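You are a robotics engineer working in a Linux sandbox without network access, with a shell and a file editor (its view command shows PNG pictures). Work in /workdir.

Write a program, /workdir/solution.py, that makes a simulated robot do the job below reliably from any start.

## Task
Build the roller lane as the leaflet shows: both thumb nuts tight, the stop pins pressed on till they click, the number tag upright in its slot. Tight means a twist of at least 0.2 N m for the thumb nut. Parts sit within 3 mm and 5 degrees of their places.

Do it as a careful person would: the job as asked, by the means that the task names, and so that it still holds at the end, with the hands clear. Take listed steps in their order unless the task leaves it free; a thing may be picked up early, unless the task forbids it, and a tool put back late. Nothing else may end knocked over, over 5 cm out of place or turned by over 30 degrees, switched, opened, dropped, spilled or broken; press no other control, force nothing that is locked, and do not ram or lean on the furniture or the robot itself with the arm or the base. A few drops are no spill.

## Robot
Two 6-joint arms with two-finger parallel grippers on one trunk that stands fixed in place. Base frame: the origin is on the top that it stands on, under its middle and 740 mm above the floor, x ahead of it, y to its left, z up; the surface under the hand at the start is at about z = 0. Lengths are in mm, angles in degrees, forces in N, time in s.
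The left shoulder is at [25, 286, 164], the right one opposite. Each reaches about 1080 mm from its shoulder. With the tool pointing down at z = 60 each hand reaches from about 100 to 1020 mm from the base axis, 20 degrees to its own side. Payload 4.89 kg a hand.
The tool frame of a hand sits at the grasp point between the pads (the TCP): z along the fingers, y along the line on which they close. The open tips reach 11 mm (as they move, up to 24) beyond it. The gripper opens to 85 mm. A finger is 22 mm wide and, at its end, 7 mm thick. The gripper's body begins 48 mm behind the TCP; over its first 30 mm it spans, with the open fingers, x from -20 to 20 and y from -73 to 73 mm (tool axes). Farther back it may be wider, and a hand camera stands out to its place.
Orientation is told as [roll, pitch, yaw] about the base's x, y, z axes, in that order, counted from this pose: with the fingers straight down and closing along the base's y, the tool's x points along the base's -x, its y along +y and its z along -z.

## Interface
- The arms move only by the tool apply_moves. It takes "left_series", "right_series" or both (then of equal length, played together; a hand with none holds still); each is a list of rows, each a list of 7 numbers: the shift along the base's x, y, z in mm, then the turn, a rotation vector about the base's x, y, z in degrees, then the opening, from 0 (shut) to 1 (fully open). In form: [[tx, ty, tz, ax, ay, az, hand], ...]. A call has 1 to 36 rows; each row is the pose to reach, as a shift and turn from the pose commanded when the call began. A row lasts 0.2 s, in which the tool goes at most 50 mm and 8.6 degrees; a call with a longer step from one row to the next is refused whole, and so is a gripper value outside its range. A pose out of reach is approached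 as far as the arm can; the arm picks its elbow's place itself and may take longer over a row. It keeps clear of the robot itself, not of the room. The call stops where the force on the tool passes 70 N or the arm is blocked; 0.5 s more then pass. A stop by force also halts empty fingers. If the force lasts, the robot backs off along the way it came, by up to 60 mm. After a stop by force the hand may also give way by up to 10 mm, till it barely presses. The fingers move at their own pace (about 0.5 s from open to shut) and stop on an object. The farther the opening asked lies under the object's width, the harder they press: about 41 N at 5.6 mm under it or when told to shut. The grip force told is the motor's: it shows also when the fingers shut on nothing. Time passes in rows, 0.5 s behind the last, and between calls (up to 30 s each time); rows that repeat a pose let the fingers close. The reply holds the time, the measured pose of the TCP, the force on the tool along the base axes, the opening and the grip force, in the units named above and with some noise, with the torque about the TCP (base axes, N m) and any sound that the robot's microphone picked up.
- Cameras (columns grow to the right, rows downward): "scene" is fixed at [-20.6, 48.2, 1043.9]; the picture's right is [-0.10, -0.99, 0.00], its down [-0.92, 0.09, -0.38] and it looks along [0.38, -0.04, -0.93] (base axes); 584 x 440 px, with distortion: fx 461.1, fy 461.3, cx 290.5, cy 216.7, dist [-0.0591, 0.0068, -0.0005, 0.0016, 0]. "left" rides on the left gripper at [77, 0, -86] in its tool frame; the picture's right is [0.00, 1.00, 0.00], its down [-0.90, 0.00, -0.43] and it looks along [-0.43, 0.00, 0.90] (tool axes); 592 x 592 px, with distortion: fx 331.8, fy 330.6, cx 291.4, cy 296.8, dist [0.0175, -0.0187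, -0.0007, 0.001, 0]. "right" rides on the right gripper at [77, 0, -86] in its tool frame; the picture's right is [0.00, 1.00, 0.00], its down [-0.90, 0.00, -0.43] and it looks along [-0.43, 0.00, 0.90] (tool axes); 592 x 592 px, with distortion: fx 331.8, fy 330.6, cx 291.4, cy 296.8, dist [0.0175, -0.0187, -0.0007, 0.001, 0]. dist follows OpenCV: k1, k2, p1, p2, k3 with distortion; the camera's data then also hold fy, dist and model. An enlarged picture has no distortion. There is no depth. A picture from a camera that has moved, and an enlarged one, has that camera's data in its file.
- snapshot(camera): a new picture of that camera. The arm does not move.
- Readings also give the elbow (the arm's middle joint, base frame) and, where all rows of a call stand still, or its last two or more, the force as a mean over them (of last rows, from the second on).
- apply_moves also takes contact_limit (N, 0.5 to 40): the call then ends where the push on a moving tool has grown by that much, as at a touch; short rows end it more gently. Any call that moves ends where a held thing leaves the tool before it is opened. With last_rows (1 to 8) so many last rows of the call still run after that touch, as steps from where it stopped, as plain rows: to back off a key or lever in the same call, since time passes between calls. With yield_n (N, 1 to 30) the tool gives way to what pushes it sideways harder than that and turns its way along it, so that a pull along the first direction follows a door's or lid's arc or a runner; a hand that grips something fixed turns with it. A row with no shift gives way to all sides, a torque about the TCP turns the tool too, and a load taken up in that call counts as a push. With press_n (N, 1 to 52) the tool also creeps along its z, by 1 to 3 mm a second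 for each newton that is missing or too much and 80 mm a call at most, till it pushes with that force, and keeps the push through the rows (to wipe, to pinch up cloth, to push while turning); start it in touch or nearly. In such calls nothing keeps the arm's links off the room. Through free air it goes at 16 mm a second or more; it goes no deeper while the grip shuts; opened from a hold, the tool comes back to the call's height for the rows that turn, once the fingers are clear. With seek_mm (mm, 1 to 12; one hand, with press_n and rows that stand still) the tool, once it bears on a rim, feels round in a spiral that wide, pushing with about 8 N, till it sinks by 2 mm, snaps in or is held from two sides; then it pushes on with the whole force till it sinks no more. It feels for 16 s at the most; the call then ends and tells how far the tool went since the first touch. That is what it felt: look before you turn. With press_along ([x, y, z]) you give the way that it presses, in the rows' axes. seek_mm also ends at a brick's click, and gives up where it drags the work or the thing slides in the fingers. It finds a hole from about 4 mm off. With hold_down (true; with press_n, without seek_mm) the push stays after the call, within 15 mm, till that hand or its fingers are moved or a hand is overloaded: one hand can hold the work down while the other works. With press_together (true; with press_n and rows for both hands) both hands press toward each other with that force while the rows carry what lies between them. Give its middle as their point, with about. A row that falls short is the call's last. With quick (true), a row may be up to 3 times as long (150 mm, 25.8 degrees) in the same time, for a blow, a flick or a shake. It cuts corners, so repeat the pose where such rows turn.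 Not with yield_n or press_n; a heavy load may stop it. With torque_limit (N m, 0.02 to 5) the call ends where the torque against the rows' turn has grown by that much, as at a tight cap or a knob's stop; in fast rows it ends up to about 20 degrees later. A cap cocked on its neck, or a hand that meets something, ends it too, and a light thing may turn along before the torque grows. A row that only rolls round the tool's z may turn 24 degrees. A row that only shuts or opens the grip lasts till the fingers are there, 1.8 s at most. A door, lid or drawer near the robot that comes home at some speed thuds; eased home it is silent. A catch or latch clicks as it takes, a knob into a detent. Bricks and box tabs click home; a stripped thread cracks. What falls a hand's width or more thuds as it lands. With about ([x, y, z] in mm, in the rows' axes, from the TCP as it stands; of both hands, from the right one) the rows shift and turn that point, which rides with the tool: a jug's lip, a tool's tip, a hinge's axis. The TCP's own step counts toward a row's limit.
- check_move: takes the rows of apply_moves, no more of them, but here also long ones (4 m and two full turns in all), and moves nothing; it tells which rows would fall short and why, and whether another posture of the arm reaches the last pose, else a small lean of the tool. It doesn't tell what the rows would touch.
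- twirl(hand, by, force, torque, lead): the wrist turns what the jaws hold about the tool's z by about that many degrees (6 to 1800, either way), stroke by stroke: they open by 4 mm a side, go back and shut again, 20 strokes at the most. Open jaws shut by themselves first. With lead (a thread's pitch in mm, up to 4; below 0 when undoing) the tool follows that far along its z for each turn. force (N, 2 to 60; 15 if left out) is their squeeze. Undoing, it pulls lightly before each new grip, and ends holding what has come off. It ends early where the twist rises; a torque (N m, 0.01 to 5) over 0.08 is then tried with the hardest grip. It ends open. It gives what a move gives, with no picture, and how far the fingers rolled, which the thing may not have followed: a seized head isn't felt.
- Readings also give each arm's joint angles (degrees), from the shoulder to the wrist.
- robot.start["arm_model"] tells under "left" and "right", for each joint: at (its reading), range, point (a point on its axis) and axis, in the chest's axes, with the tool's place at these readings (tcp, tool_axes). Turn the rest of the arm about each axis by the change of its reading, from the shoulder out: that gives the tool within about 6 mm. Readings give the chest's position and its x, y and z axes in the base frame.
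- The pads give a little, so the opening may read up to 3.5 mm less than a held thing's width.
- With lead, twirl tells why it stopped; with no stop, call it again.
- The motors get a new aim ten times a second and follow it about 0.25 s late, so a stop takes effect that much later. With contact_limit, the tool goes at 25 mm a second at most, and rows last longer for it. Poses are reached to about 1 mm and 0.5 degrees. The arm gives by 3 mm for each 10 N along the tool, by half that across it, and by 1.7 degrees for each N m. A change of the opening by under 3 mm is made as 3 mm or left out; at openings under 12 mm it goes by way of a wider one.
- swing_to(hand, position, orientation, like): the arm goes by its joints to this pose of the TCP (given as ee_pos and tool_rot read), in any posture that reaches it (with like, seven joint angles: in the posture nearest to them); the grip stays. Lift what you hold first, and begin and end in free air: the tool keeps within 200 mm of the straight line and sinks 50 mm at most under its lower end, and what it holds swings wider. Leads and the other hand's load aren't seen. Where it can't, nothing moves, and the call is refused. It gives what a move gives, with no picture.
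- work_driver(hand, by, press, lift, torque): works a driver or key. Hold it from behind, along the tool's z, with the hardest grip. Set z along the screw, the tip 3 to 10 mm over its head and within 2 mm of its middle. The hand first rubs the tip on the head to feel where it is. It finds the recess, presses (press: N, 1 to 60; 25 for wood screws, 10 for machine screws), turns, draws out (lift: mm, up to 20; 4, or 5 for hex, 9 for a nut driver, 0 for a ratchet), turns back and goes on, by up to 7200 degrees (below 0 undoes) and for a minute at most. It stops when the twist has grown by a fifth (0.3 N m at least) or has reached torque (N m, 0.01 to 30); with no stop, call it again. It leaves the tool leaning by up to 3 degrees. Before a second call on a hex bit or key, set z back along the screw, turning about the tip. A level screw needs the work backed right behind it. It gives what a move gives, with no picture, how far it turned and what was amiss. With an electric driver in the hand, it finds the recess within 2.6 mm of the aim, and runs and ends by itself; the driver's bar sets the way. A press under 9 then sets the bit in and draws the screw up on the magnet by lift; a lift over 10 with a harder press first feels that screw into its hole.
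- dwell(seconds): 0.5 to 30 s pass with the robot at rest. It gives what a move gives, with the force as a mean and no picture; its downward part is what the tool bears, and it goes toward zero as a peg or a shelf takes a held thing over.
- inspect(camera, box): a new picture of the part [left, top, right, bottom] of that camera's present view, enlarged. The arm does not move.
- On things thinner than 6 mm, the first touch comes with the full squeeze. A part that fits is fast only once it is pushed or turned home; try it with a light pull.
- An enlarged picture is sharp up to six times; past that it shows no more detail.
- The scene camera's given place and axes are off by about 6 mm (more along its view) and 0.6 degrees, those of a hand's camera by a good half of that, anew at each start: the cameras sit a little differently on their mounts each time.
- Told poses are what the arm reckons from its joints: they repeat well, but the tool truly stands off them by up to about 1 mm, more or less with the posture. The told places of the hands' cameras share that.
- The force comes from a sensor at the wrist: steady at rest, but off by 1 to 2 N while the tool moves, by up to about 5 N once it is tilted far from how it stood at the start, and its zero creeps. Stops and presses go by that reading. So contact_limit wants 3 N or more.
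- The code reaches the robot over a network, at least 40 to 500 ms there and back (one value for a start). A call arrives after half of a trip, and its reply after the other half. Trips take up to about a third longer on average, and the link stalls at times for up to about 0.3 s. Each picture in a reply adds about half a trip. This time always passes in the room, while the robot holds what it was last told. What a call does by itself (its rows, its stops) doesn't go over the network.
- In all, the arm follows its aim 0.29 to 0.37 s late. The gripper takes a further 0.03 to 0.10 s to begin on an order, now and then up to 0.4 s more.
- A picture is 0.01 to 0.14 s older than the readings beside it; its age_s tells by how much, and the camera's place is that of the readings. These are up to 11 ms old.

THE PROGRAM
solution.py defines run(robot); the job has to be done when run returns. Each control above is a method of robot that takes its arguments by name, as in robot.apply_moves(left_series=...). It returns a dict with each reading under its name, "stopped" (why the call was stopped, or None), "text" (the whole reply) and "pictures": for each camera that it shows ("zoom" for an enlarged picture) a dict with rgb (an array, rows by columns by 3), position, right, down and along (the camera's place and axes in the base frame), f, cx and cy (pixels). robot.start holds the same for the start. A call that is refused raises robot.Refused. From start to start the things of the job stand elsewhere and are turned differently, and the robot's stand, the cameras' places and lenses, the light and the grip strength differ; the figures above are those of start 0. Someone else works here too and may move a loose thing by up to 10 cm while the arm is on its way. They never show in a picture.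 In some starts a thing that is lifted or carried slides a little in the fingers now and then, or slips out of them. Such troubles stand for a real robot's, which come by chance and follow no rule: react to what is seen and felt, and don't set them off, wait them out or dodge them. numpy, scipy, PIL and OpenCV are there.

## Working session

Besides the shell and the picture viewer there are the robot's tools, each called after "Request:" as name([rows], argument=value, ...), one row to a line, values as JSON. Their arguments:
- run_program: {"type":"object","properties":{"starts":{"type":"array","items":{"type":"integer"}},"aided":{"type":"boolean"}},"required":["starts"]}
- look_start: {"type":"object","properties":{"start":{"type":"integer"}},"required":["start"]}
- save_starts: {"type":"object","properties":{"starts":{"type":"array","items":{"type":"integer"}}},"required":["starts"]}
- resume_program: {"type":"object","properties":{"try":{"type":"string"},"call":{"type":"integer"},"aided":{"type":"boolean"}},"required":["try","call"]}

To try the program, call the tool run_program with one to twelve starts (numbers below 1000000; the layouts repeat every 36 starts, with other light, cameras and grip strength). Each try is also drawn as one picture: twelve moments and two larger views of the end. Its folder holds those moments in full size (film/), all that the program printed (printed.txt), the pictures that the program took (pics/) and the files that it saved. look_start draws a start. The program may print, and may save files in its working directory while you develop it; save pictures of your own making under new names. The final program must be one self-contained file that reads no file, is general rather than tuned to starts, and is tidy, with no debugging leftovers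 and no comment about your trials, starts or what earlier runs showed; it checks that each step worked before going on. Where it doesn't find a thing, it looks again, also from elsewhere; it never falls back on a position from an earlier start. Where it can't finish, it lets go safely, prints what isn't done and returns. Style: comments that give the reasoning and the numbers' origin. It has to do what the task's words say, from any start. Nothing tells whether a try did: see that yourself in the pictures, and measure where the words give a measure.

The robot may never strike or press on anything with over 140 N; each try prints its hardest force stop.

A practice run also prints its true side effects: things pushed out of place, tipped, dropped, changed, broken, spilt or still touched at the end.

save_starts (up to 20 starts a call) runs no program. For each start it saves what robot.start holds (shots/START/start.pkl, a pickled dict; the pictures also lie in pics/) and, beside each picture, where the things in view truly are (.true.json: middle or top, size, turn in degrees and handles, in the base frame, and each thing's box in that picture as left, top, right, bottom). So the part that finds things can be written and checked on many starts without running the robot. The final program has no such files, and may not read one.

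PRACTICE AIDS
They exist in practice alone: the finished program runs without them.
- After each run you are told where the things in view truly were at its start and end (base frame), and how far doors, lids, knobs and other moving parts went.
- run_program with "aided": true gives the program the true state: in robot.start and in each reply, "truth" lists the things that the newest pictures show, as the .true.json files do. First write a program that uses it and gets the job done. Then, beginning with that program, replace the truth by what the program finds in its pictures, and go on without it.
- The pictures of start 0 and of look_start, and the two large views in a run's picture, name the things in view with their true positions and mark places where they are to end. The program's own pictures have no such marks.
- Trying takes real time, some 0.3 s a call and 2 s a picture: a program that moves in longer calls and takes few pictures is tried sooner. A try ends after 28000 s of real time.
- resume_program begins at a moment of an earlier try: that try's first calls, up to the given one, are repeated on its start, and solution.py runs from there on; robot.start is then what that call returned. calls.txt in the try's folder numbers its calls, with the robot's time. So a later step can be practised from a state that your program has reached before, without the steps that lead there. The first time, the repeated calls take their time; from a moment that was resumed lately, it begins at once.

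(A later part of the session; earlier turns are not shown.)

```bash
cd /workdir; cat src/c_view.py src/d_arm.py
```

```text
# ----------------------------------------------------------------------------------------------
# Pictures, and fitting a shape's edges to them.
# ----------------------------------------------------------------------------------------------

EDGE = 0.12  # slope of a just usable edge, about three times that of the cameras' grain


class View:
    """One picture. `told` is the camera's pose as the robot tells it, `at` the corrected one."""

    def __init__(self, picture, mount_error=np.eye(4), table=0.0, blockers=(), mat=None, things=()):
        self.rgb = np.ascontiguousarray(picture["rgb"])
        axes = np.array([picture["right"], picture["down"], picture["along"]], float).T
        self.told = pose(picture["position"] - table * EZ, Rotation.from_matrix(axes).as_matrix())
        self.at = self.told @ mount_error
        self.focal = np.array([picture["f"], picture.get("fy", picture["f"])], float)
        self.middle = np.array([picture["cx"], picture["cy"]], float)
        self.dist = np.array(picture.get("dist", np.zeros(5)), float)
        self.size = np.array(self.rgb.shape[1::-1])
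        self.blockers = list(blockers)  # (shape, pose) of things that may stand in front
        self.things = things  # the kit
        self.mat = mat  # the mat's colour in this camera
        self._slopes, self._colours, self._clear = {}, None, None

    @property
    def eye(self):
        return self.at[:3, 3]

    def among_things(self, but):
        """The same picture, less what the kit's other things hide."""
        view = copy.copy(self)
        view.blockers = self.blockers + [(t.shape, t.at) for t in self.things if t is not but and not t.lost]
        return view

    def lens(self, q):
        """Pixels of points given in the camera's axes."""
        depth = np.maximum(q[..., 2], 1e-3)
        x, y = np.clip(q[..., 0] / depth, -1.6, 1.6), np.clip(q[..., 1] / depth, -1.6, 1.6)
        k1, k2, p1, p2, k3 = self.dist
        r = x * x + y * y
        g = 1 + r * (k1 + r * (k2 + r * k3))
        return np.stack([x * g + 2 * p1 * x * y + p2 * (r + 2 * x * x),
                         y * g + p1 * (r + 2 * y * y) + 2 * p2 * x * y], -1) * self.focal + self.middle

    def project(self, points):
        return self.lens(apply(inv(self.at), points))

    def rays(self, pixels):
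        K = np.array([[self.focal[0], 0, self.middle[0]], [0, self.focal[1], self.middle[1]], [0, 0, 1]])
        xy = cv2.undistortPoints(np.asarray(pixels, float).reshape(-1, 1, 2), K, self.dist).reshape(-1, 2)
        return np.c_[xy, np.ones(len(xy))] @ self.at[:3, :3].T

    def on_level(self, pixels, z):
        rays = self.rays(pixels)
        return self.eye + rays * ((z - self.eye[2]) / np.minimum(rays[:, 2], -1e-3))[:, None]

    def shows(self, points, border=4):
        """Which points lie in the picture with no known thing in front of them."""
        q = apply(inv(self.at), points)
        pixels = self.lens(q)
        seen = (q[:, 2] > 30) & (pixels > border).all(1) & (pixels < self.size - 1 - border).all(1)
        for shape, T in self.blockers:
            back = inv(T)
            seen[seen] = ~shape.hides(apply(back, points[seen]), apply(back, self.eye), 0.5)
        return seen

    def slopes(self, blur):
        """Colour slopes along the columns and rows. The root evens out dark and bright edges."""
        if blur not in self._slopes:
            soft = cv2.GaussianBlur(np.sqrt(self.rgb.astype(np.float32)), (0, 0), blur)
            scale = blur / 8  # a step then gives the same slope at any blur
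            self._slopes[blur] = (cv2.Sobel(soft, -1, 1, 0, scale=scale), cv2.Sobel(soft, -1, 0, 1, scale=scale))
        return self._slopes[blur]

    def edge_strength(self, pixels, normals, blur):
        """How strong an edge across the normals is at these pixels (rows by columns by 2)."""
        at = pixels.astype(np.float32)
        gx, gy = (cv2.remap(g, at[..., 0], at[..., 1], cv2.INTER_LINEAR) for g in self.slopes(blur))
        nx, ny = normals[..., :1], normals[..., 1:]
        return np.maximum(norm(gx * nx + gy * ny) - norm(gx * ny - gy * nx), 0)

    def visible_edges(self, shape, T):
        """The shape's edge points in sight (own axes), their pixels and the edges' normals there."""
        eye = apply(inv(T), self.eye)
        points, tangents = shape.edges(eye)
        keep = self.shows(apply(T, points))
        keep[keep] = ~shape.hides(points[keep], eye, -0.2)
        keep &= norm(np.cross(tangents, unit(eye - points))) > 0.25  # not seen end on
        points, tangents = points[keep], tangents[keep]
        pixels = self.project(apply(T, points))
        along = unit(self.project(apply(T, points + 0.1 * tangents)) - pixels)
        return points, pixels, along[:, ::-1] * (1, -1)

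    def match(self, shape, T, reach):
        """For each visible edge point, the best edge in the picture within reach (mm) across it."""
        points, pixels, normals = self.visible_edges(shape, T)
        if len(points) == 0:
            return points, pixels, normals, np.zeros(0), np.ones(0)
        per_mm = self.focal[0] / apply(inv(self.at) @ T, points)[:, 2]
        span = np.maximum(reach * per_mm, 1.5)
        steps = np.arange(-np.ceil(span.max()) - 1, np.ceil(span.max()) + 2)
        blur = 1.0 if span.mean() < 10 else 1.6
        strength = self.edge_strength(pixels[:, None] + steps[:, None] * normals[:, None], normals[:, None], blur)
        left, mid, right = strength[:, :-2], strength[:, 1:-1], strength[:, 2:]
        off = np.abs(steps[1:-1]) / span[:, None]
        merit = np.where((mid >= left) & (mid > right) & (off <= 1), mid / (mid + EDGE) * (1 - 0.6 * off), 0)
        rows, best = np.arange(len(points)), merit.argmax(1)
        a, b, c = left[rows, best], mid[rows, best], right[rows, best]
        peak = steps[1:-1][best] + np.clip(0.5 * (a - c) / np.minimum(a - 2 * b + c, -1e-6), -0.5, 0.5)
        weight = np.where(merit[rows, best] > 0, b * b / (b * b + EDGE * EDGE), 0)
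        return points, pixels + peak[:, None] * normals, normals, weight, per_mm

    def misses(self, match, T):
        """How far (mm) the matched edges lie from those of the shape at pose T."""
        points, pixels, normals, _, per_mm = match
        return ((self.project(apply(T, points)) - pixels) * normals).sum(1) / per_mm

    def colours(self):
        """For each colour of the kit, how well each pixel fits it, from 0 to 1.

        Logarithms less those of the mat cancel the light and the camera's cast. In `green` the mat
        then lies at 0, greys near -0.14, blue at -0.33, red at -0.45 and yellow at 0.3; in `red`
        greys lie at 0.3, orange at 0.7 and red at 1.1."""
        if self._colours is None:
            r, g, b = cv2.split(log_colours(self.rgb) - self.mat)
            green, red = g - 0.3 * r - 0.7 * b, r - g
            mat = ramp(abs(green - 0.01), 0.11, 0.07) * ramp(red, 0.24, 0.16) * ramp(abs(g + 0.2), 0.6, 0.5)
            grey = (1 - mat) * ramp(green, 0.1, 0.05) * ramp(red, 0.6, 0.5)
            self._colours = {
                "mat": mat, "solid": 1 - mat,
                "black": grey * ramp(g, -0.05, -0.25) * ramp(b, 0.1, -0.1),
                "white": grey * ramp(g, -0.05, 0.2) * ramp(green, -0.32, -0.26),
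                "yellow": ramp(green, 0.07, 0.15) * ramp(red, 0.05, 0.15),
                "orange": ramp(red, 0.42, 0.55) * ramp(green, -0.34, -0.26) * ramp(green, 0.14, 0.06),
                "red": ramp(red, 0.5, 0.7) * ramp(green, -0.2, -0.3),
                "blue": ramp(green, -0.2, -0.27) * ramp(red, 0.5, 0.35) * ramp(b, -0.3, -0.1)}
        return self._colours

    def lookup(self, colours, points):
        """These colours' shares at points (rows by columns by 3), and whether the robot lets them be seen."""
        if self._clear is None:
            pixels = np.stack(np.meshgrid(*(np.arange(2.0, n, 4) for n in self.size)), -1)
            clear = self.shows(self.on_level(pixels.reshape(-1, 2), 0), 0).reshape(pixels.shape[:2])
            self._clear = cv2.resize(cv2.erode(clear.astype(np.float32), None), tuple(self.size))
        # Pixels vary smoothly over a plane, so those of every fourth point are enough.
        at = self.project(points[::4, ::4]).astype(np.float32)
        at = cv2.warpAffine(at, np.diag([4.0, 4.0, 0])[:2], points.shape[1::-1], borderMode=cv2.BORDER_REPLICATE)
        seen = cv2.remap(self._clear, at, None, cv2.INTER_LINEAR)
        return np.array([cv2.remap(self.colours()[c], at, None, cv2.INTER_LINEAR) * seen for c in colours] + [seen])


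def ramp(x, zero, one):
    return np.clip((x - zero) / (one - zero), 0, 1)


def log_colours(rgb):
    return np.log(cv2.GaussianBlur(rgb.astype(np.float32), (0, 0), 0.8) + 5)


def mat_colour(views):
    """The mat is the greenest third of what these overviews show above the fingers."""
    pixels = np.vstack([log_colours(v.rgb)[:v.size[1] // 2:4, ::4].reshape(-1, 3) for v in views])
    green = pixels @ (-0.3, 1, -0.7)
    return np.median(pixels[green > np.percentile(green, 70)], 0)


def share(views, colour, shape, T):
    """The share of this colour where the pictures show the core of a shape."""
    core = np.array(list(itertools.product((-0.3, 0, 0.3), np.linspace(-0.3, 0.3, 7), (0, 0.15, 0.3))))
    points = apply(T, shape.middle + core * (shape.high - shape.low))
    pixels = [view.project(points[view.shows(points)]).round().astype(int) for view in views]
    found = np.concatenate([view.colours()[colour][p[:, 1], p[:, 0]] for view, p in zip(views, pixels)])
    return found.sum() / max(len(found), 10)


def search(views, shape, T, spans, steps, about=None):
    """The pose, on a grid of small motions from T, at which the shape's edges are strongest.

    The motions count in the axes, and turn round the origin, of the pose `about`, else of T."""
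    about = T if about is None else about
    grid = np.array(list(itertools.product(*(np.arange(-s, s + 1e-6, d) for s, d in zip(spans, steps)))))
    turns = Rotation.from_rotvec(np.radians(grid[:, 3:])).as_matrix()
    score, count = np.zeros(len(grid)), 1
    for view in views:
        points, _, normals = view.visible_edges(shape, T)
        every = len(points) // 200 + 1
        points, normals = apply(inv(about) @ T, points[::every]), normals[::every]
        if len(points):
            moved = apply(about, np.einsum("nij,kj->nki", turns, points) + grid[:, None, :3])
            blur = np.clip(round(0.6 * max(steps[:3]) * view.focal[0] / norm(view.eye - T[:3, 3])), 1, 4)
            strength = view.edge_strength(view.project(moved), normals[None], blur)
            score += (strength / (strength + 2 * EDGE)).sum(1)
            count += len(points)
    # Of two poses that fit about as well, the nearer one wins.
    score *= (1 - 0.1 * (np.abs(grid) / np.maximum(spans, 1e-6)).max(1)) / count
    return about @ nudge(grid[score.argmax()]) @ inv(about) @ T, score.max()


def settle(misses, weights, guess, spread, scale):
    """Robust least squares for values that are expected within their spread of zero."""
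    spread = np.array(spread, float)
    for _ in range(3):
        miss = misses(guess)
        slopes = np.array([(misses(guess + 0.01 * e) - miss) / 0.01 if s else 0 * miss
                           for e, s in zip(np.eye(len(guess)), spread)]).T * spread
        # Edge errors come in runs, so all points together count as 20 that are good to 0.25 mm.
        w = weights / (1 + (miss / scale) ** 2) * 20 / 0.25 ** 2 / max(weights.sum(), 20)
        normal = slopes.T @ (w[:, None] * slopes) + np.eye(len(guess))
        guess = guess - spread * np.linalg.solve(normal, slopes.T @ (w * miss) + guess / np.maximum(spread, 1e-9))
    return guess


def fit(views, shape, T, spread, reaches=(1.5, 1, 0.7), about=None):
    """The pose near T that puts the shape's edges on those in the pictures, and the share that fit."""
    about = T if about is None else about
    local, six = inv(about) @ T, np.zeros(6)
    for reach in reaches:
        matches = [view.match(shape, about @ nudge(six) @ local, reach) for view in views]
        weights = np.concatenate([m[3] for m in matches])

        def misses(six):
            return np.concatenate([view.misses(m, about @ nudge(six) @ local) for view, m in zip(views, matches)])

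        if len(weights) < 12:
            return T, 0.0
        six = settle(misses, weights, six, spread, reach / 3)
    allowed = np.maximum(0.5, 0.8 / np.concatenate([m[4] for m in matches]))
    return about @ nudge(six) @ local, float(np.mean(weights * (np.abs(misses(six)) < allowed)))


def spot(views, colour, size, level, near, radius, taken=(), on_mat=True):
    """Patches of this colour and size, seen from above: (score, x, y, yaw), the best first.

    A patch scores by its colour inside, times the mat (or any other colour) in a band around it.
    Its middle may not lie on one of the taken things."""
    cell = max(2.0, round(np.sqrt(min(size)) / 2))
    half = np.array(size) / 2
    reach = norm(half) + 18
    xs = np.arange(max(near[0] - radius, -40) - reach, min(near[0] + radius, 720) + reach, cell)
    ys = np.arange(near[1] - radius - reach, near[1] + radius + reach, cell)
    points = np.stack(np.meshgrid(xs, ys, [level], indexing="ij"), -1)[:, :, 0]
    inner, mat, seen = sum(view.lookup((colour, "mat"), points) for view in views)
    inner, outer, seen = (m / np.maximum(seen, 1) for m in (inner, mat if on_mat else seen - inner, seen))
    steps = np.arange(-round(reach / cell), round(reach / cell) + 1) * cell
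    offsets = np.stack(np.meshgrid(steps, steps, indexing="ij"), -1)
    best, best_yaw = np.zeros(seen.shape), np.zeros(seen.shape)
    for yaw in [0] if size[0] == size[1] else np.arange(0, 180, min(10, 900 / max(size))):
        local = offsets @ rot((0, 0, yaw))[:2, :2]
        out = norm(local) - half[0] if size[0] == size[1] else (np.abs(local) - half).max(-1)
        score = 1.0
        for image, zone in ((inner, out < 0), (outer, (out > 4) & (out < 14))):
            kernel = zone.astype(np.float32) / zone.sum()
            # What no view shows counts neither way, as long as it is a small part.
            score = score * cv2.filter2D(image, -1, kernel) / np.maximum(cv2.filter2D(seen, -1, kernel), 0.7)
        best_yaw[score > best] = yaw
        best = np.maximum(best, score)
    best[norm(points[..., :2] - near[:2]) > radius] = 0
    while best.max() > 0.1:
        i, j = np.unravel_index(best.argmax(), best.shape)
        if not any(thing.covers(points[i, j]) for thing in taken):
            yield best[i, j], xs[i], ys[j], best_yaw[i, j]
        local = (points[..., :2] - (xs[i], ys[j])) @ rot((0, 0, best_yaw[i, j]))[:2, :2]
        best[(np.abs(local) < half + min(*half, 15)).all(-1)] = 0
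# ----------------------------------------------------------------------------------------------
# The arms: kinematics, the room that they take up, and moves.
# ----------------------------------------------------------------------------------------------

DOWN = np.diag([-1.0, 1.0, -1.0])  # the tool's axes at roll = pitch = yaw = 0
WIDEST = 85.0
NO_LOAD = np.zeros((0, 4))

# From robot.start["arm_model"]: upper arm, forearm, the wrist's two offsets, wrist to TCP. The
# joint ranges are the told ones less a few degrees; the fifth joint's is kept off the wrist's
# singular ends, and the elbow's off the stretched arm.
UPPER, FORE, ASIDE, AHEAD, HAND = 425.0, 392.0, 134.0, 100.0, 242.0
JOINT_LOW = np.array([-167, -92, 14, -63, 20, -171])
JOINT_HIGH = np.array([167, 109, 161, 200, 160, 171])
FOLDED = np.array([-10.0, 70, 60, 90])  # joints 2 to 5 with the hand drawn in, 540 mm up
FARTHEST_BACK = -165  # the first joint of a parked arm

# The camera post between the arms, as rods (two ends and a radius): its foot and its pole. The
# bracket on it counts as a thing in the room, since the robot doesn't keep clear of it by itself.
POST = [((0, 0, 0), (0, 0, 30), 42), ((0, 0, 70), (-165, 0, 780), 15), ((-165, 0, 780), (-165, 0, 1100), 15)]
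BRACKET = Shape(1)
BRACKET.box(-125, 71, -33, 33, 84, 110)


def tip_depth(opening):
    """How far the fingertips reach beyond the TCP: they swing on links 57 mm long."""
    return 24 - (57 - np.sqrt(57 ** 2 - (opening / 2 - 6) ** 2))


def hand_balls(opening):
    """Balls (x, y, z, radius, in tool axes) that cover the fingers, the gripper and its camera."""
    w, tip = opening / 2, tip_depth(opening)
    balls = [(0, 0, z, 40) for z in (-125, -165, -205, -245)]
    balls += [(0, 0, -70, 23), (-42, 0, -102, 24), (48, 0, -108, 18), (82, 0, -100, 25)]
    for g in SIDES:
        balls += [(x, g * (w + 3.5), tip - z, 3.5) for x in (-7.5, 0, 7.5) for z in (3.5, 12, 24)]
        balls += [(x, g * (w + 8), tip - z, 6) for x in (-5, 5) for z in (13, 24, 35)]
        balls += [(0, g * (w + 19), tip - 52, 15), (0, g * 28, -72, 23), (0, g * (47 + w / 6), -75, 19)]
    return np.array(balls, float)


def hand_shape(opening):
    """The gripper as boxes in tool axes, for what it hides from its own camera."""
    w, tip = opening / 2, tip_depth(opening)
    s = Shape(1)
    s.box(-30, 30, -42, 42, -150, -50)
    for g in SIDES:
        s.box(-11, 11, g * w, g * (w + 7), tip - 38, tip)
        s.box(-12, 12, g * (w + 6), g * (w + 15), tip - 45, tip - 5)
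        s.box(-19, 19, g * min(w, 8), g * (w + 16), -60, tip - 41)
        s.box(-15, 15, g * (w + 5), g * (w + 34), tip - 62, tip - 37)
        s.box(-15, 15, g * 30, g * 75, -95, tip - 50)
    return s


def rod_shape(a, b, radius):
    """A rod as a shape and its pose, a little thicker than it is."""
    a, b = np.ravel(a).astype(float), np.ravel(b).astype(float)
    s = Shape(1)
    s.drum((0, 0, 0), norm(b - a) + 1.5 * radius, radius + 8, outlines=False)
    return s, pose((a + b) / 2, Rotation.align_vectors([b - a], [EZ])[0].as_matrix())


def rod_distance(points, a, b):
    """Distance of points from the line piece a to b."""
    along = b - a
    t = np.clip(((points - a) * along).sum(-1) / (along * along).sum(-1), 0, 1)
    return norm(points - a - t[..., None] * along)


def straight(A, B, step=40.0, swing=7.5):
    """Poses on the straight way from A to B, within what a row may do (50 mm, 8.6 degrees)."""
    mm, degrees = gap(A, B)
    count = int(max(1, np.ceil(mm / step), np.ceil(degrees / swing)))
    whole = rotvec(B[:3, :3] @ A[:3, :3].T)
    return [pose(A[:3, 3] + (B[:3, 3] - A[:3, 3]) * k / count, rot(whole * k / count) @ A[:3, :3])
            for k in range(1, count + 1)]


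def raised(T, height):
    return shift(z=height) @ T


class Arm:
    def __init__(self, robot, name):
        self.robot, self.name = robot, name
        self.side = -1 if name == "left" else 1
        self.shoulder = np.array(robot.start["arm_model"][name]["point"][0]) + robot.start["chest position"]
        self.table = 0.0  # the table's height as the arm reckons it; all poses count from there
        self.heard = ""  # the sounds since this was last cleared
        self.read(robot.start)
        self.aim = self.at  # the pose last commanded, from which rows count
        self.asked = min(self.opening, WIDEST)
        self.camera = inv(self.at) @ View(robot.start["pictures"][name]).told
        self.mount_error = np.eye(4)
        self.calibrated = False
        self.thing = self.grip = self.held = None  # what it holds, how, and its pose in tool axes
        self.mat = None  # the mat's colour in its camera
        self.parked = np.r_[-20 if name == "left" else -60, FOLDED, 0]  # until the room is known

    def read(self, reply):
        def value(key):
            return np.array(reply[f"{self.name}_{key}"], float)

        axes = Rotation.from_euler("xyz", value("tool_rot"), degrees=True).as_matrix() @ DOWN
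        self.at = pose(value("ee_pos") - self.table * EZ, axes)
        self.q = np.delete(value("joint angles"), 2)  # the third reading is no joint
        self.force, self.torque = value("wrist_force"), value("ft_torque")
        self.opening = float(value("opening"))
        self.stopped = reply.get("stopped") or ""
        self.heard += str(reply.get("heard") or "")

    @property
    def load(self):
        return self.grip.load() if self.thing else NO_LOAD

    def calibrate(self, mount_error, table):
        self.mount_error, self.table, self.calibrated = mount_error, table, True
        self.at, self.aim = raised(self.at, -table), raised(self.aim, -table)

    def links(self, q):
        """For rows of joint angles: the tool poses, and the links as rods from the base outward."""
        q1, q2, q3, q4, q5, q6 = np.radians(np.atleast_2d(q)).T[..., None]
        out = np.cos(self.side * q1) * EX + np.sin(self.side * q1) * EY
        aside = self.side * np.cross(EZ, out)

        def leaning(angle):
            return np.sin(angle) * out + np.cos(angle) * EZ

        shoulder = self.shoulder + 0 * out
        elbow = shoulder + UPPER * leaning(q2)
        wrist = elbow + FORE * leaning(q2 + q3)
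        ahead = leaning(q2 + q3 - q4 + np.pi / 2)
        flange = wrist + ASIDE * aside + AHEAD * ahead
        z = leaning(q2 + q3 - q4 + np.pi) * np.sin(q5) + aside * np.cos(q5)
        x = -ahead * np.cos(q6) - self.side * np.cross(z, ahead) * np.sin(q6)
        tools = np.tile(np.eye(4), (len(z), 1, 1))
        tools[:, :3] = np.stack([x, np.cross(z, x), z, flange + HAND * z], -1)
        rods = [(shoulder * (1, 1, 0), shoulder + 20 * EZ, 60),
                (shoulder + 38 * aside, shoulder + 158 * aside, 60),
                (shoulder + 138 * aside, elbow + 138 * aside, 50),
                (elbow + 27 * aside, elbow + 147 * aside, 55),
                (elbow + 7 * aside, wrist + 7 * aside, 38),
                (wrist - 13 * aside, wrist + 127 * aside, 40),
                (flange - 110 * ahead, flange + 10 * ahead, 40)]
        return tools, rods

    def joints(self, tools):
        """Joint angles (elbow up) for tool poses; rows of NaN where the arm can't take them."""
        tools = np.reshape(tools, (-1, 4, 4))
        x, z = tools[:, :3, 0], tools[:, :3, 2]
        d = tools[:, :3, 3] - HAND * z - self.shoulder
        with np.errstate(invalid="ignore"):
            bearing = np.arctan2(d[:, 1], d[:, 0]) - self.side * np.arcsin(ASIDE / norm(d[:, :2]))
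            out = np.cos(bearing)[:, None] * EX + np.sin(bearing)[:, None] * EY
            lean = np.arctan2(-(z * out).sum(1), -z[:, 2])
            ahead = np.cos(lean)[:, None] * out - np.sin(lean)[:, None] * EZ
            far, high = ((d - AHEAD * ahead) * out).sum(1), (d - AHEAD * ahead)[:, 2]
            q3 = np.arccos((far ** 2 + high ** 2 - UPPER ** 2 - FORE ** 2) / (2 * UPPER * FORE))
            q2 = np.arctan2(far, high) - np.arctan2(FORE * np.sin(q3), UPPER + FORE * np.cos(q3))
            q5 = np.arccos(self.side * (z * np.cross(EZ, out)).sum(1))
            q6 = np.arctan2(-self.side * (z * np.cross(ahead, x)).sum(1), -(ahead * x).sum(1))
            q = np.degrees(np.c_[self.side * bearing, q2, q3, q2 + q3 - lean, q5, q6])
            q[:, 0] = wrap(q[:, 0])
            q[~((q > JOINT_LOW) & (q < JOINT_HIGH)).all(1)] = np.nan
        return q

    def send(self, poses, opening=None, **limits):
        """One call through these poses. True if the tool got to the last one unhindered."""
        if opening is not None:
            self.asked = float(np.clip(opening, 0, WIDEST))
        rows = [[*map(float, T[:3, 3] - self.aim[:3, 3]), *map(float, rotvec(T[:3, :3] @ self.aim[:3, :3].T)),
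                 self.asked / WIDEST] for T in poses]
        self.read(self.robot.apply_moves(**{self.name + "_series": rows}, **limits))
        mm, degrees = gap(self.at, poses[-1])
        arrived = not self.stopped and mm < 4 and degrees < 2
        # After a stop or a row that fell short, the robot counts on from where the tool is.
        self.aim = poses[-1] if arrived else self.at
        if "left the tool" in self.stopped:
            raise Trouble("it slipped out of the fingers")
        return arrived

    def follow(self, poses, opening=None, **limits):
        # 20 rows turn by less than half a turn, so that a rotation vector still tells the way.
        return all(self.send(poses[k:k + 20], opening, **limits) for k in range(0, len(poses), 20))

    def go(self, T, opening=None, step=40.0, **limits):
        return self.follow(straight(self.aim, T, step) + [T], opening, **limits)

    def swing(self, postures):
        """Through these joint postures, as rows that are each as long as a row may be."""
        fine = self.links(sweep([self.q] + list(postures), 0.5))[0]
        rows = [self.aim]
        for T, following in zip(fine, fine[1:]):
            mm, degrees = gap(rows[-1], following)
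            if mm > 42 or degrees > 7.5:
                rows.append(T)
        return self.follow(rows[1:] + [fine[-1]] * 2)

    def set_opening(self, opening):
        self.send([self.aim], opening)
        self.send([self.aim] * 2)


def sweep(postures, step):
    """Joint angles on the way through these postures, at most step degrees apart."""
    legs = [np.linspace(a, b, int(np.abs(b - a).max() / step) + 2) for a, b in zip(postures, postures[1:])]
    return np.vstack(legs)


def tool_axes(yaw, pitch=0.0):
    return rot((0, 0, yaw)) @ rot((0, pitch, 0)) @ DOWN
```

```bash
cd /workdir; cat src/f_room.py src/g_plan.py
```

```text
# ----------------------------------------------------------------------------------------------
# The room: what the arms keep clear of, and routes between postures.
# ----------------------------------------------------------------------------------------------

CELL = 5.0
GRID_X, GRID_Y = np.arange(-200, 900, CELL), np.arange(-1000, 900, CELL)
GRID = np.stack(np.meshgrid(GRID_X, GRID_Y, [0.0], indexing="ij"), -1)[:, :, 0]
LEVELS = np.r_[30:130:10, 150, 175, 200, 240, 280]  # a leaflet is 265 high


def cells(points):
    """The indices of the grid's cells under these points."""
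    return tuple(np.clip(np.round((points[..., k] - line[0]) / CELL).astype(int), 0, len(line) - 1)
                 for k, line in enumerate((GRID_X, GRID_Y)))


class Room:
    def __init__(self, arms):
        self.arms = arms
        self.things = []  # the kit's things that have been found
        self.wall = 630.0  # until it is seen: no nearer than the leaflet's stand
        self.table = np.zeros(GRID.shape[:2], bool)  # the cells that lie on it
        self.set_heights(np.full(GRID.shape[:2], LEVELS[-1]))

    def set_heights(self, heights):
        """Keep, for each level, how far each cell is from foreign things that reach that level."""
        self.heights = heights
        lower = np.r_[0, LEVELS[:-1]]
        apart = [cv2.distanceTransform((heights <= h).astype(np.uint8), cv2.DIST_L2, 5) for h in lower]
        self.clutter = np.clip(np.stack(apart, -1) - 0.5, 0, 200) * CELL

    def map_out(self, views):
        """Whatever is neither bare mat nor part of the kit is in the way."""
        def disc(mm):
            return cv2.getStructuringElement(cv2.MORPH_ELLIPSE, (round(mm / CELL),) * 2)

        def opened(mask, kernel):
            return cv2.morphologyEx(mask.astype(np.uint8), cv2.MORPH_OPEN, kernel) > 0

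        mat = opened(np.max([view.lookup(("mat",), GRID)[0] for view in views], 0) > 0.6, disc(15))
        self.wall = GRID_X[mat.sum(1) > 10].max()  # the table's far edge
        table = np.zeros(mat.shape, np.uint8)
        cv2.fillConvexPoly(table, cv2.convexHull(cv2.findNonZero(mat.astype(np.uint8))), 1)
        self.table = table > 0
        # Just beyond the table's near and right edges there is air.
        air = (table == 0) & (cv2.dilate(table, disc(405)) > 0) & (GRID[..., :2] < 0).any(-1)
        free = mat | air | (norm(GRID) < 75)
        for arm in self.arms:
            free |= norm(GRID[..., :2] - arm.shoulder[:2]) < 105
        for thing in self.things:  # with the strip that it hides or shades
            free |= thing.covers(GRID, 6 + 0.5 * thing.shape.high[2])
        # Slim things lie low. Broad ones, and what no view shows, may be as high as a leaflet.
        taken = cv2.medianBlur((~free).astype(np.uint8), 3)
        heights = np.where(opened(taken, disc(55)), LEVELS[-1], 30 * cv2.dilate(taken, disc(15)))
        # Only leaflets reach back that far from a straight front, and they lean back by 25 degrees.
        depth = np.zeros(mat.shape)
        for i in range(1, len(depth)):
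            depth[i] = (depth[i - 1] + CELL) * taken[i]
        leaflets = opened(taken, np.ones((round(175 / CELL), 1), np.uint8)) & (GRID[..., 0] > self.wall - 260)
        self.set_heights(np.where(leaflets, np.minimum(heights, depth / np.tan(np.radians(25))), heights))
        for arm in self.arms:
            self.choose_parking(arm)

    def choose_parking(self, arm):
        """Turn the idle arm back only as far as its shoulder, 100 mm over the table, sweeps freely."""
        for bearing in np.arange(arm.parked[0], FARTHEST_BACK - 1, -5):
            q = np.r_[bearing, FOLDED, 0]
            a, b, radius = arm.links(q)[1][1]
            if self.from_clutter(np.linspace(a[0], b[0], 3)[1:]).min() < radius + 20:
                break
            arm.parked = q

    def from_clutter(self, points):
        """Distance of points from the wall and from foreign things."""
        over = np.maximum(points[:, 2:] - LEVELS, 0).astype(np.float32)
        return np.minimum(np.sqrt((self.clutter[cells(points)] ** 2 + over ** 2).min(1)), self.wall - points[:, 0])

    def bare(self, without):
        """For each cell, how far the bare table reaches around it."""
        free = self.table & (self.heights == 0) & (norm(GRID) > 75)
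        for thing in self.things:
            if thing is not without:
                free &= ~thing.covers(GRID)
        return cv2.distanceTransform(free.astype(np.uint8), cv2.DIST_L2, 5) * CELL

    def from_things(self, points, without=()):
        """Distance of points from the table, the post's bracket and the kit."""
        best = points[:, 2].copy()
        low = np.flatnonzero(best < 200)
        without = [*without, *(arm.thing for arm in self.arms)]
        solids = [(BRACKET, np.eye(4))] + [(t.shape, t.at) for t in self.things if t not in without]
        for shape, T in solids:
            local = apply(inv(T), points[low])
            near = ((local > shape.low - 65) & (local < shape.high + 65)).all(1)
            if near.any():
                best[low[near]] = np.minimum(best[low[near]], shape.distance(local[near]))
        return best

    def clearance(self, arm, q, opening, load=NO_LOAD, without=(), other_parked=True):
        """For each posture, the mm to spare toward the robot itself, the kit, and foreign things.

        The robot ends its rows up to 30 mm short of the arm's own links (42 for the wrist), 25 mm
        short of the other arm and 15 mm short of the post, so these margins are taken off."""
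        tools, rods = arm.links(q)
        balls = np.vstack([hand_balls(opening), load])
        hand = np.einsum("nij,kj->nki", tools[:, :3, :3], balls[:, :3]) + tools[:, None, :3, 3]

        def beads(some):
            return (np.concatenate([np.linspace(a, b, 6, axis=1) for a, b, _ in some], 1),
                    np.repeat([r for _, _, r in some], 6))

        def spare(points, sizes, others, margin):
            return np.min([(rod_distance(points, np.reshape(a, (-1, 1, 3)), np.reshape(b, (-1, 1, 3)))
                            - sizes).min(1) - r for a, b, r in others], 0) - margin

        other = next(a for a in self.arms if a is not arm)
        far_tool, far_rods = other.links(other.parked if other_parked else other.q)
        far_rods.append((apply(far_tool[0], (0, 0, -200)), apply(far_tool[0], (0, 0, -50)), 100))
        links, wrists, held = beads(rods[2:]), beads(rods[5:]), (hand, balls[:, 3])
        body = np.min([spare(*held, rods[:3], 30), spare(*wrists, rods[:3], 42), spare(*held, rods[4:5], 15),
                       spare(*held, POST, 15), spare(*links, POST, 25),
                       spare(*held, far_rods, 25), spare(*links, far_rods, 30)], 0)
        points, sizes = np.concatenate([hand, wrists[0]], 1), np.r_[balls[:, 3], wrists[1]]
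        distances = self.from_things(points.reshape(-1, 3), without), self.from_clutter(points.reshape(-1, 3))
        return np.stack([body] + [(d.reshape(len(tools), -1) - sizes).min(1) for d in distances], -1)

    def route(self, arm, goal):
        """Postures that lead to the goal posture through free air, or None."""
        def spare(q):
            return self.clearance(arm, q, arm.asked, arm.load, other_parked=False)

        ends = np.array([arm.q, goal])
        at_ends = spare(ends)

        def free(way):
            for step in (12, 2):
                q = sweep([arm.q, *way], step)
                # These margins cover the corners that the arm cuts. Ends that are nearer to something
                # have to be left at once: by 1 mm more for each degree on the way.
                apart = np.abs(q[:, None] - ends).max(-1)[..., None]
                if (spare(q) < np.minimum((8, 25, 25), (at_ends - 3 + apart * (0.3, 1, 1)).min(1))).any():
                    return False
            return True

        def ways():
            yield [goal]
            tools = arm.links(ends)[0]
            for height in (40, 100, 180, 260, 340):
                top = min(tools[:, 2, 3]) + height
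                lifted = arm.joints([raised(T, max(top - T[2, 3], 0)) for T in tools])
                lifted = [q for q in lifted if not np.isnan(q).any()]
                yield [*lifted, goal]
                # Turning the hand before, or after, the way across keeps a long load off the post.
                yield from ([*lifted[:1], np.r_[np.mean(ends[:, :5], 0), q[5]], *lifted[1:], goal] for q in ends)
            folded = [np.r_[q[0], FOLDED, q[5]] for q in ends]
            yield from ([folded[0], goal], [folded[1], goal], [*folded, goal])
            random = np.random.default_rng(0)
            for _ in range(300):
                via = np.linspace(*ends, 4)[1:3] + random.normal(0, (20, 15, 20, 20, 15, 30)) - (0, 10, 10, 20, 0, 0)
                yield [*np.clip(via, JOINT_LOW, JOINT_HIGH), goal]

        return next((way for way in ways() if free(way)), None)


# ----------------------------------------------------------------------------------------------
# Choosing an arm and a grip.
# ----------------------------------------------------------------------------------------------

TILTS = (0, 10, -10, 20, -20, 30, -30, 40, -40)  # about the closing line, to reach beside the robot's own links
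CRUISE = 80.0  # a carried thing's underside passes 14 mm over the studs, the highest part of the kit
# Least clearance toward the robot, the kit and foreign things. The first and last may be below
# zero, since the robot's margins are mostly smaller than allowed for and the map errs to safety.
LEAST = np.array([-15, 0, -10])
HALF_FINGER = 11.0


class Grip:
    """A way to hold a kind of thing; `tool` is the tool's pose in the thing's own axes."""

    def __init__(self, kind, tips, axes, cost=0.0):
        self.kind, self.cost = kind, cost
        self.width = kind.shape.extent(axes[:, 1])
        self.opening = self.width + kind.slack
        self.tool = pose(tips - tip_depth(self.width) * axes[:, 2], axes)

    def load(self):
        """Balls in tool axes along the held thing."""
        low, high = self.kind.shape.low, self.kind.shape.high
        radius = min((high - low)[::2]) / 2
        ys = np.linspace(low[1] + radius, high[1] - radius, int((high[1] - low[1]) / 20) + 1)
        return np.c_[apply(inv(self.tool), [(0, y, low[2] + radius) for y in ys]), np.full(len(ys), radius)]


def grips(kind, before, after):
    """Grips, the best first, that take a thing from one way of resting to another."""
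    ups, found = (before[2, :3], after[2, :3]), []
    if before is after is kind.rests[0]:
        for tilt, (spin, slide, rise) in itertools.product(TILTS, [(0, 0, 0), *kind.others]):
            height = max(kind.tips + rise, kind.floor + HALF_FINGER * abs(np.sin(np.radians(tilt))))
            cost = abs(tilt) / 10 + abs(slide) / 30 + rise / 4 + spin / 45
            found.append(Grip(kind, (0, slide, height), tool_axes(90 + spin, tilt), cost))
        return sorted(found, key=lambda grip: grip.cost)
    # A fallen thing is turned about the closing line, by a hand that leans half that far at either end.
    closing = EX if abs(ups[0][2]) > 0.9 else unit(np.cross(ups[0], EZ))
    for lean, side in itertools.product((0, 8, -8), SIDES):
        along = rot(lean * closing) @ -unit(sum(ups))
        axes = np.c_[np.cross(side * closing, along), side * closing, along]
        tips = kind.shape.middle + 7 * along
        for up in ups:
            floor = kind.floor if up[2] > 0.99 else kind.shape.lowest(up) + 1
            tips = tips + up * max(floor + HALF_FINGER * abs(axes[:, 0] @ up) - tips @ up, 0)
        if kind.shape.extent(closing) + kind.slack < WIDEST:
            found.append(Grip(kind, tips, axes, abs(lean) / 8))
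    return found


def lift_for(kind, at):
    return max(CRUISE - at[2, 3] - kind.shape.lowest(at[2, :3]), 25)


@dataclass
class Plan:
    cost: float
    arm: Arm
    thing: Thing
    grip: Grip
    start: np.ndarray  # the thing's pose where it lies, turned as the grip needs it
    end: np.ndarray  # and where it is to go
    stroke: float = 0.0  # how far the hand can turn a nut from there
    final: bool = True  # else it only goes to another spot on the table


class Planner:
    def __init__(self, room):
        self.room = room
        self.barred = []  # (arm, tool pose) that didn't work out

    def costs(self, arm, thing, places, grip):
        """What it costs to come down on the thing at each of these poses; infinite if the hand can't."""
        heights = np.linspace(0, lift_for(thing.kind, places[0]), 4)
        q = arm.joints([raised(P @ grip.tool, h) for P in places for h in heights]).reshape(len(places), -1, 6)
        cost = np.full(len(places), np.inf)
        reached = np.ptp(q, axis=1).max(1) < 60
        for by, T in self.barred:
            if by is arm:
                reached &= [np.hypot(*gap(P @ grip.tool, T)) > 7 for P in places]
        if reached.any():
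            spare = self.room.clearance(arm, q[reached].reshape(-1, 6), grip.opening, without=[thing])
            spare = spare.reshape(-1, len(heights), 3).min(1)
            cramped = np.maximum((20, 6, 8) - spare, 0) @ (1 / 8, 1 / 2, 1 / 4) + abs(q[reached, 0, 5]) / 400
            cost[reached] = np.where((spare > LEAST).all(1), cramped, np.inf)
        return cost

    def best_turn(self, arm, thing, at, grip):
        """Of the poses that are the same to the thing, the cheapest for this grip: (cost, pose)."""
        places = [at @ turn(z=angle) for angle in (thing.kind.turns if abs(at[2, 2]) > 0.9 else [0])]
        cost = self.costs(arm, thing, places, grip)
        return cost.min(), places[cost.argmin()]

    def best_stroke(self, arm, nut, at, grip):
        """Where the hand turns a nut clockwise most freely: (cost, first pose, degrees)."""
        step, longest = 7.5, 18
        places = [at @ turn(z=-step * k) for k in range(round(360 / step) + longest)]
        cost = self.costs(arm, nut, places, grip)
        wrist = arm.joints([P @ grip.tool for P in places])[:, 5]
        cost[1:][abs(np.diff(wrist)) > 180] = np.inf  # the wrist can't pass its end
        best, k, n = min((cost[k:k + n + 1].max() + 3 * (longest / n - 1), k, n)
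                         for n in range(4, longest + 1) for k in range(len(places) - longest))
        return best, places[k], n * step

    def direct(self, thing, at, target, arms):
        """The cheapest way to take the thing from `at` to the target in one grip, or None.

        arms: {arm: what using it costs}."""
        kind, best = thing.kind, None
        upright, rest = kind.rests[0], kind.rest_of(at)
        if rest is not upright and kind is not TAG:  # only a tag can't be stood on the table first
            return None
        for grip in grips(kind, rest, upright)[:1 if kind is NUT else None]:
            for arm, extra in arms.items():
                if best and best.cost <= grip.cost + extra:
                    continue
                first, start = self.best_turn(arm, thing, at, grip)
                if first < np.inf:
                    second, *end = (self.best_stroke if kind is NUT else self.best_turn)(arm, thing, target, grip)
                    cost = first + second + grip.cost + extra
                    if cost < (best.cost if best else np.inf):
                        best = Plan(cost, arm, thing, grip, start, *end)
        return best

    def spots(self, arm, thing, grip, rest):
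        """Poses on the bare table at which this arm can lay the thing down, the best first."""
        bare, shape = self.room.bare(thing), thing.shape
        outline = np.array([(x, y, z) for x in (shape.low[0], shape.high[0]) for z in (shape.low[2], shape.high[2])
                            for y in np.linspace(shape.low[1], shape.high[1], 9)])
        middles = GRID[::8, ::8][(bare[::8, ::8] > 25) & (GRID[::8, ::8, 0] > 100)]
        # Room around it counts most, then nearness to the line on which both arms work best.
        extras = abs(middles[:, 0] - 400) / 150 + abs(middles[:, 1]) / 300 + norm(middles - thing.middle) / 400
        found = []
        for middle, extra in zip(middles, extras):
            places = [flat(*middle, yaw) @ rest for yaw in range(0, 360, 30)]
            free = np.array([bare[cells(apply(P, outline))].min() for P in places])
            cramped = np.where(free > 15, np.maximum(70 - free, 0) / 15, np.inf)
            found.append((extra + cramped.min(), places, extra + cramped))
        best = []
        for _, places, cost in sorted(found, key=lambda spot: spot[0])[:60]:
            cost = cost + self.costs(arm, thing, places, grip)
            if cost.min() < np.inf:
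                best.append((cost.min(), places[cost.argmin()]))
        return [place for _, place in sorted(best, key=lambda spot: spot[0])]

    def takes(self, thing, at, arms, turning):
        """(cost, arm, grip, start, next rest) for all ways to take the thing up and, if wanted,
        turn it toward upright by a quarter turn at most."""
        kind = thing.kind
        before = after = kind.rest_of(at)
        if turning:
            after = kind.rests[0] if before[2, 2] > -0.5 else kind.rest_of(turn(*ON_SIDE))
        found = []
        for grip, (arm, extra) in itertools.product(grips(kind, before, after), arms.items()):
            cost, start = self.best_turn(arm, thing, at, grip)
            if cost < np.inf:
                found.append((cost + grip.cost + extra, arm, grip, start, after))
        return sorted(found, key=lambda way: way[0])

    def by_table(self, thing, target, arms):
        """A move to a spot on the table from which the thing can go on, or None."""
        def leads_on(at):
            if thing.kind is TAG or at[2, 2] > 0.9:
                return self.direct(thing, at, target, arms)
            return self.takes(thing, at, arms, True)

        for turning in (False,) if thing.kind is TAG else (True, False):
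            for cost, arm, grip, start, rest in self.takes(thing, thing.at, arms, turning)[:4]:
                end = next((P for P in self.spots(arm, thing, grip, rest)[:12] if leads_on(P)), None)
                if end is not None:
                    return Plan(cost, arm, thing, grip, start, end, final=False)
        return None

    def plan(self, things, target, arms):
        """The next move that brings one of these things to the target, or nearer to it."""
        plans = [plan for plan in (self.direct(thing, thing.at, target, arms) for thing in things) if plan]
        plans = plans or [plan for plan in (self.by_table(thing, target, arms) for thing in things) if plan]
        if not plans:
            raise Trouble("no grip reaches both the part and its place")
        return min(plans, key=lambda plan: plan.cost)
```

```bash
cd /workdir; cat src/h_eyes.py src/i_find.py
```

```text
# ----------------------------------------------------------------------------------------------
# Finding and measuring things with the hands' cameras.
# ----------------------------------------------------------------------------------------------

# Overviews from 500 mm up, as the camera's x and y and the tool's yaw and pitch. Each shows the
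# half of the table below it that the gripper doesn't hide; the second set fills in from other sides.
OVERVIEWS = [{"left": [(330, -100, -90, 25), (330, 200, -90, 25), (410, 330, 0, 22), (380, 250, 90, 25)],
              "right": [(340, -400, -90, 25), (340, -330, 90, 25), (330, 30, 90, 25)]},
             {"left": [(450, 100, 0, 22), (300, 100, 180, 22), (330, 380, -90, 25)],
              "right": [(410, -330, 0, 22), (450, -100, 0, 22), (300, -330, 180, 22)]}]


EDGES_FIT = 0.35  # of a part that is there, half or more of the edges fit; of an empty place, a quarter


def level_at(thing, T):
    """Axes at the middle of a thing at pose T: upright, and along its own x or y, whichever lies flatter."""
    return flat(*apply(T, thing.shape.middle), yaw_of(T if abs(T[2, 0]) < 0.7 else T @ turn(z=90)))


class Eyes:
    def __init__(self, robot):
        self.robot = robot
        self.arms = [Arm(robot, "left"), Arm(robot, "right")]
        self.room = Room(self.arms)
        self.things = self.room.things
        self.frame = None
        self.arm = self.arms[1]  # the one at work; the other is parked

    def travel(self, arm, goal):
        """Through free air to a tool pose or a posture."""
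        q = goal if goal.ndim == 1 else arm.joints(goal)[0]
        way = None if np.isnan(q).any() else self.room.route(arm, q)
        if way is None:
            raise Trouble(f"no free way for the {arm.name} arm")
        if not arm.swing(way):
            raise Trouble(f"the {arm.name} arm didn't arrive ({arm.stopped or 'a row fell short'})")

    def park(self, arm):
        if np.abs(arm.q - arm.parked)[:5].max() > 3:
            self.travel(arm, np.r_[arm.parked[:5], arm.q[5]])

    def switch_to(self, arm):
        self.park(next(a for a in self.arms if a is not arm))
        self.arm = arm

    def look(self, arm):
        if arm.thing:
            arm.thing.at = arm.at @ arm.held
        picture = self.robot.snapshot(camera=arm.name)["pictures"][arm.name]
        blockers = [(hand_shape(arm.opening), arm.at)]
        blockers += [rod_shape(*rod) for rod in POST + [rod for a in self.arms for rod in a.links(a.q)[1]]]
        return View(picture, arm.mount_error, arm.table, blockers, arm.mat, self.things)

    def overviews(self, places):
        views = []
        for arm in self.arms:
            self.switch_to(arm)
            own = []
            for x, y, yaw, pitch in places[arm.name]:
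                axes = tool_axes(yaw, pitch)
                try:
                    self.travel(arm, pose((x, y, 500) - axes @ arm.camera[:3, 3], axes))
                except Trouble:
                    continue
                own.append(self.look(arm))
            if own and arm.mat is None:
                arm.mat = mat_colour(own)
            for view in own:
                view.mat = arm.mat
            views += own
        return views

    def survey(self):
        for arm in self.arms:
            arm.go(raised(arm.at, max(440 - arm.at[2, 3], 0)), opening=0)
        views = []
        for places in OVERVIEWS:
            views += self.overviews(places)
            missing = self.find_kit(views)
            if not missing:
                self.room.map_out(views)
                return
        raise Trouble("not found: " + ", ".join(missing))

    def find_kit(self, views):
        """Find all things of the kit in overviews; returns the names of those that aren't there."""
        self.things.clear()

        def patches(kind, near, radius, count, least):
            found = spot(views, kind.colour, kind.size, kind.level, near, radius, self.things)
            return [flat(x, y, 0, yaw) for score, x, y, yaw in itertools.islice(found, count) if score > least]

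        def best_fit(shape, guesses):
            T, _ = max((search(views, shape, T, (12, 12, 0, 0, 0, 3), (3, 3, 1, 1, 1, 1)) for T in guesses),
                       key=lambda found: found[1])
            return fit(views, shape, T, (5, 5, 0, 0, 0, 2), (4, 3, 2))[0]

        middle = np.array([300.0, -200.0])  # of the part of the table that both arms share
        trays = patches(ROLLER_TRAY, middle, 700, 1, 0.6)
        if not trays:
            return [ROLLER_TRAY.name]
        tray = Thing(ROLLER_TRAY, best_fit(TRAY, trays))
        self.things.append(tray)
        # The frame's origin lies 27.5 mm off its middle, and it may point either way.
        frames = [T @ turn(z=angle) @ shift(27.5) for T in patches(LANE, middle, 700, 3, 0.4) for angle in (0, 180)]
        if not frames:
            return [LANE.name]
        self.frame = Thing(LANE, best_fit(FRAME, frames))
        self.things.append(self.frame)
        missing = []
        for kind, count in ((HOLDER, 1), (READER, 1), (RAIL, 2), (BAR, 1), (NUT, 2), (PIN, 2)):
            found = patches(kind, self.frame.at[:3, 3], 650, count, 0.35)
            self.things += [Thing(kind, T) for T in found]
            missing += [kind.name] * (count - len(found))
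        if not missing:
            self.fill(next(t for t in self.things if t.kind is HOLDER), [(TAG, shift(0, 0, HOLDER.holds))])
            slots = [shift(x, 0, ROLLER_TRAY.holds) for x in TRAY_SLOTS]
            darkest = np.argmax([share(views, "black", BRAKE.shape, tray.at @ slot) for slot in slots])
            self.fill(tray, [(BRAKE if k == darkest else ROLLER, slot) for k, slot in enumerate(slots)])
        return missing

    def fill(self, carrier, contents):
        for kind, place in contents:
            self.things.append(Thing(kind, carrier.at @ place))
            self.things[-1].carrier = carrier

    def shift_with_contents(self, carrier, T):
        for thing in self.things:
            if thing.carrier is carrier:
                thing.at = T @ inv(carrier.at) @ thing.at
        carrier.at = T

    def around(self, arm, target, distance, count):
        """Postures, turned far from each other, that show the target well clear of the fingers."""
        sight = arm.camera[:3, :3] @ unit(np.array([0, -0.3, 1]))  # a third of the way up from the middle
        axes = np.array([tool_axes(yaw, pitch) for pitch in (-10, 10, 30) for yaw in range(0, 360, 15)])
        postures = arm.joints([pose(target - Q @ (arm.camera[:3, 3] + distance * sight), Q) for Q in axes])
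        free = np.flatnonzero(~np.isnan(postures).any(1))
        if len(free):
            free = free[(self.room.clearance(arm, postures[free], arm.asked, arm.load) > (12, 30, 30)).all(1)]
        postures, axes = postures[free], axes[free].reshape(-1, 9)
        chosen = [np.argmin(norm(postures - arm.q))] if len(free) else []
        while len(chosen) < min(count, len(free)):
            chosen.append(np.argmax(np.min([norm(axes - axes[k]) for k in chosen], 0)))
        return sorted(postures[chosen], key=lambda q: q[5])

    def look_around(self, target, distance, count):
        """Pictures of the target from different sides, from farther off where the room is tight."""
        for farther in (0, 60, 120):
            postures = self.around(self.arm, target, distance + farther, count)
            if len(postures) == count:
                break
        views = []
        for q in postures:
            try:
                self.travel(self.arm, q)
            except Trouble:
                continue
            views.append(self.look(self.arm))
        return views

    def calibrate(self):
        """The camera sits some mm off its told place. That shifts the frame differently in pictures
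        from different sides, so five of them give both the camera's true place and the frame's."""
        views, matches = [], []
        for view in self.look_around(apply(self.frame.at, (-30, 0, 30)), 270, 5):
            view = view.among_things(but=self.frame)
            T, _ = search([view], FRAME, self.frame.at, (15, 15, 20, 0, 0, 2), (3, 3, 4, 1, 1, 1))
            T, quality = fit([view], FRAME, T, (4, 4, 6, 0.5, 0.5, 1), (3, 2, 1.2, 0.8))
            if quality > EDGES_FIT:
                views.append(view)
                matches.append(view.match(FRAME, T, 1.0))
        if len(views) < 3:
            self.frame.lost = True
            raise Trouble("the frame isn't where it was")

        def misses(values):
            for view in views:
                view.at = view.told @ nudge(values[:6])
            return np.concatenate([v.misses(m, self.frame.at @ nudge(values[6:])) for v, m in zip(views, matches)])

        values = np.zeros(12)
        for reach in (30, 10, 3, 2, 1.5, 1):
            weights = np.concatenate([m[3] for m in matches])
            values = settle(misses, weights, values, (4, 4, 8, 0.5, 0.5, 0.5, 8, 8, 1, 0.15, 0.15, 2), reach / 3)
            misses(values)
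            if reach < 10:
                matches = [view.match(FRAME, self.frame.at @ nudge(values[6:]), reach / 2) for view in views]
        T = self.frame.at @ nudge(values[6:])
        self.arm.calibrate(nudge(values[:6]), T[2, 3])
        self.shift_with_contents(self.frame, flat(*T[:2, 3], 0, yaw_of(T)))

    def measure(self, view, thing, T, span, spin):
        """The pose of a thing that rests near T, by its edges, and the share of them that fit."""
        spin = 0 if thing.kind.round and abs(T[2, 2]) > 0.9 else spin
        views = [view.among_things(but=thing)]
        guesses = T, search(views, thing.shape, T, (span, span, 0, 0, 0, spin), np.ones(6), level_at(thing, T))[0]
        return max((fit(views, thing.shape, G, (2, 2, 0.5, 0, 0, spin / 2), about=level_at(thing, G)) for G in guesses),
                   key=lambda found: found[1])

    def recognise(self, view, thing, T, span, spin):
        """Take the thing to rest near T if both its edges and its colour are there."""
        T, quality = self.measure(view, thing, T, span, spin)
        colour = share([view.among_things(but=thing)], thing.kind.colour, thing.shape, T)
        if quality < EDGES_FIT or (colour < 0.4 and not thing.kind.holds):
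            return False
        self.shift_with_contents(thing, T)
        return True

    def locate(self, view, thing):
        """Find a thing in one picture: where it was, or else by its colour within the 100 mm by
        which someone may have moved it."""
        kind = thing.kind
        if thing.carrier:
            return self.locate(view, thing.carrier) and self.recognise(view, thing, thing.at, 5, 2)
        if self.recognise(view, thing, thing.at, 12, 6):
            return True
        taken = [t for t in self.things if thing not in (t, t.carrier)]
        found = spot([view], kind.colour, kind.size, kind.level, thing.middle, 130, taken)
        return any(self.recognise(view, thing, flat(x, y, 0, yaw) @ kind.rests[0], 6, 6)
                   for _, x, y, yaw in itertools.islice(found, 3))

    def locate_frame(self, view):
        T, quality = self.measure(view, self.frame, flat(*self.frame.at[:2, 3], 0, yaw_of(self.frame.at)), 4, 1)
        if quality < EDGES_FIT:
            self.frame.lost = True
            raise Trouble("the frame isn't where it was")
        self.shift_with_contents(self.frame, T)

    def in_hand(self, view, thing):
        """Measure the held thing. It mostly sits as it lay, give or take some mm along its length;
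        only a clearly better fit shows that it has slid down or swivelled between the pads."""
        arm, shape = self.arm, thing.shape
        T = arm.at @ arm.held
        pads = arm.at @ shift(z=tip_depth(arm.opening) - 7)
        lengthwise = pose(pads[:3, 3], np.c_[unit(np.cross(pads[:3, 1], EZ)), pads[:3, 1], EZ])
        lengthwise[:3, 2] = np.cross(lengthwise[:3, 0], lengthwise[:3, 1])
        best = (T, -1.0)
        for spans, step, spread in (((6, 0, 0, 0, 0, 0), 0.5, (1, 1, 0.3, 0.1, 0.3, 0.3)),
                                    ((8, 0, 8, 0, 14, 0), 1, (1.5, 1, 1.5, 0.1, 2, 0.3)),
                                    ((shape.high[1], 0, 0, 0, 0, 0), 1, (1, 1, 1, 0.1, 1, 0.3))):
            G, _ = search([view], shape, T, spans, np.full(6, step), lengthwise)
            found = fit([view], shape, G, spread, about=lengthwise)
            if found[1] > best[1] + 0.1:
                best = found
        if best[1] < EDGES_FIT:
            raise Trouble("it doesn't show in the fingers as it should")
        thing.at = best[0]
        arm.held = inv(arm.at) @ thing.at


class Finder(Eyes):
    def find(self, thing):
        """Look for a lost thing where it was last, and then all over the table."""
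        if self.examine(thing, thing.middle):
            thing.lost = False
            return
        for places in OVERVIEWS:
            views = self.overviews(places)
            if any(self.examine(thing, place) for place in self.sightings(views, thing, thing.middle, 800)[:4]):
                return
        raise Gone(f"the {thing.kind.name} isn't to be seen")

    def sightings(self, views, thing, near, radius):
        return []

    def examine(self, thing, place):
        views = self.look_around(place * (1, 1, 0) + 20 * EZ, 260, 3)
        return any(self.locate(view, thing) for view in views)
```

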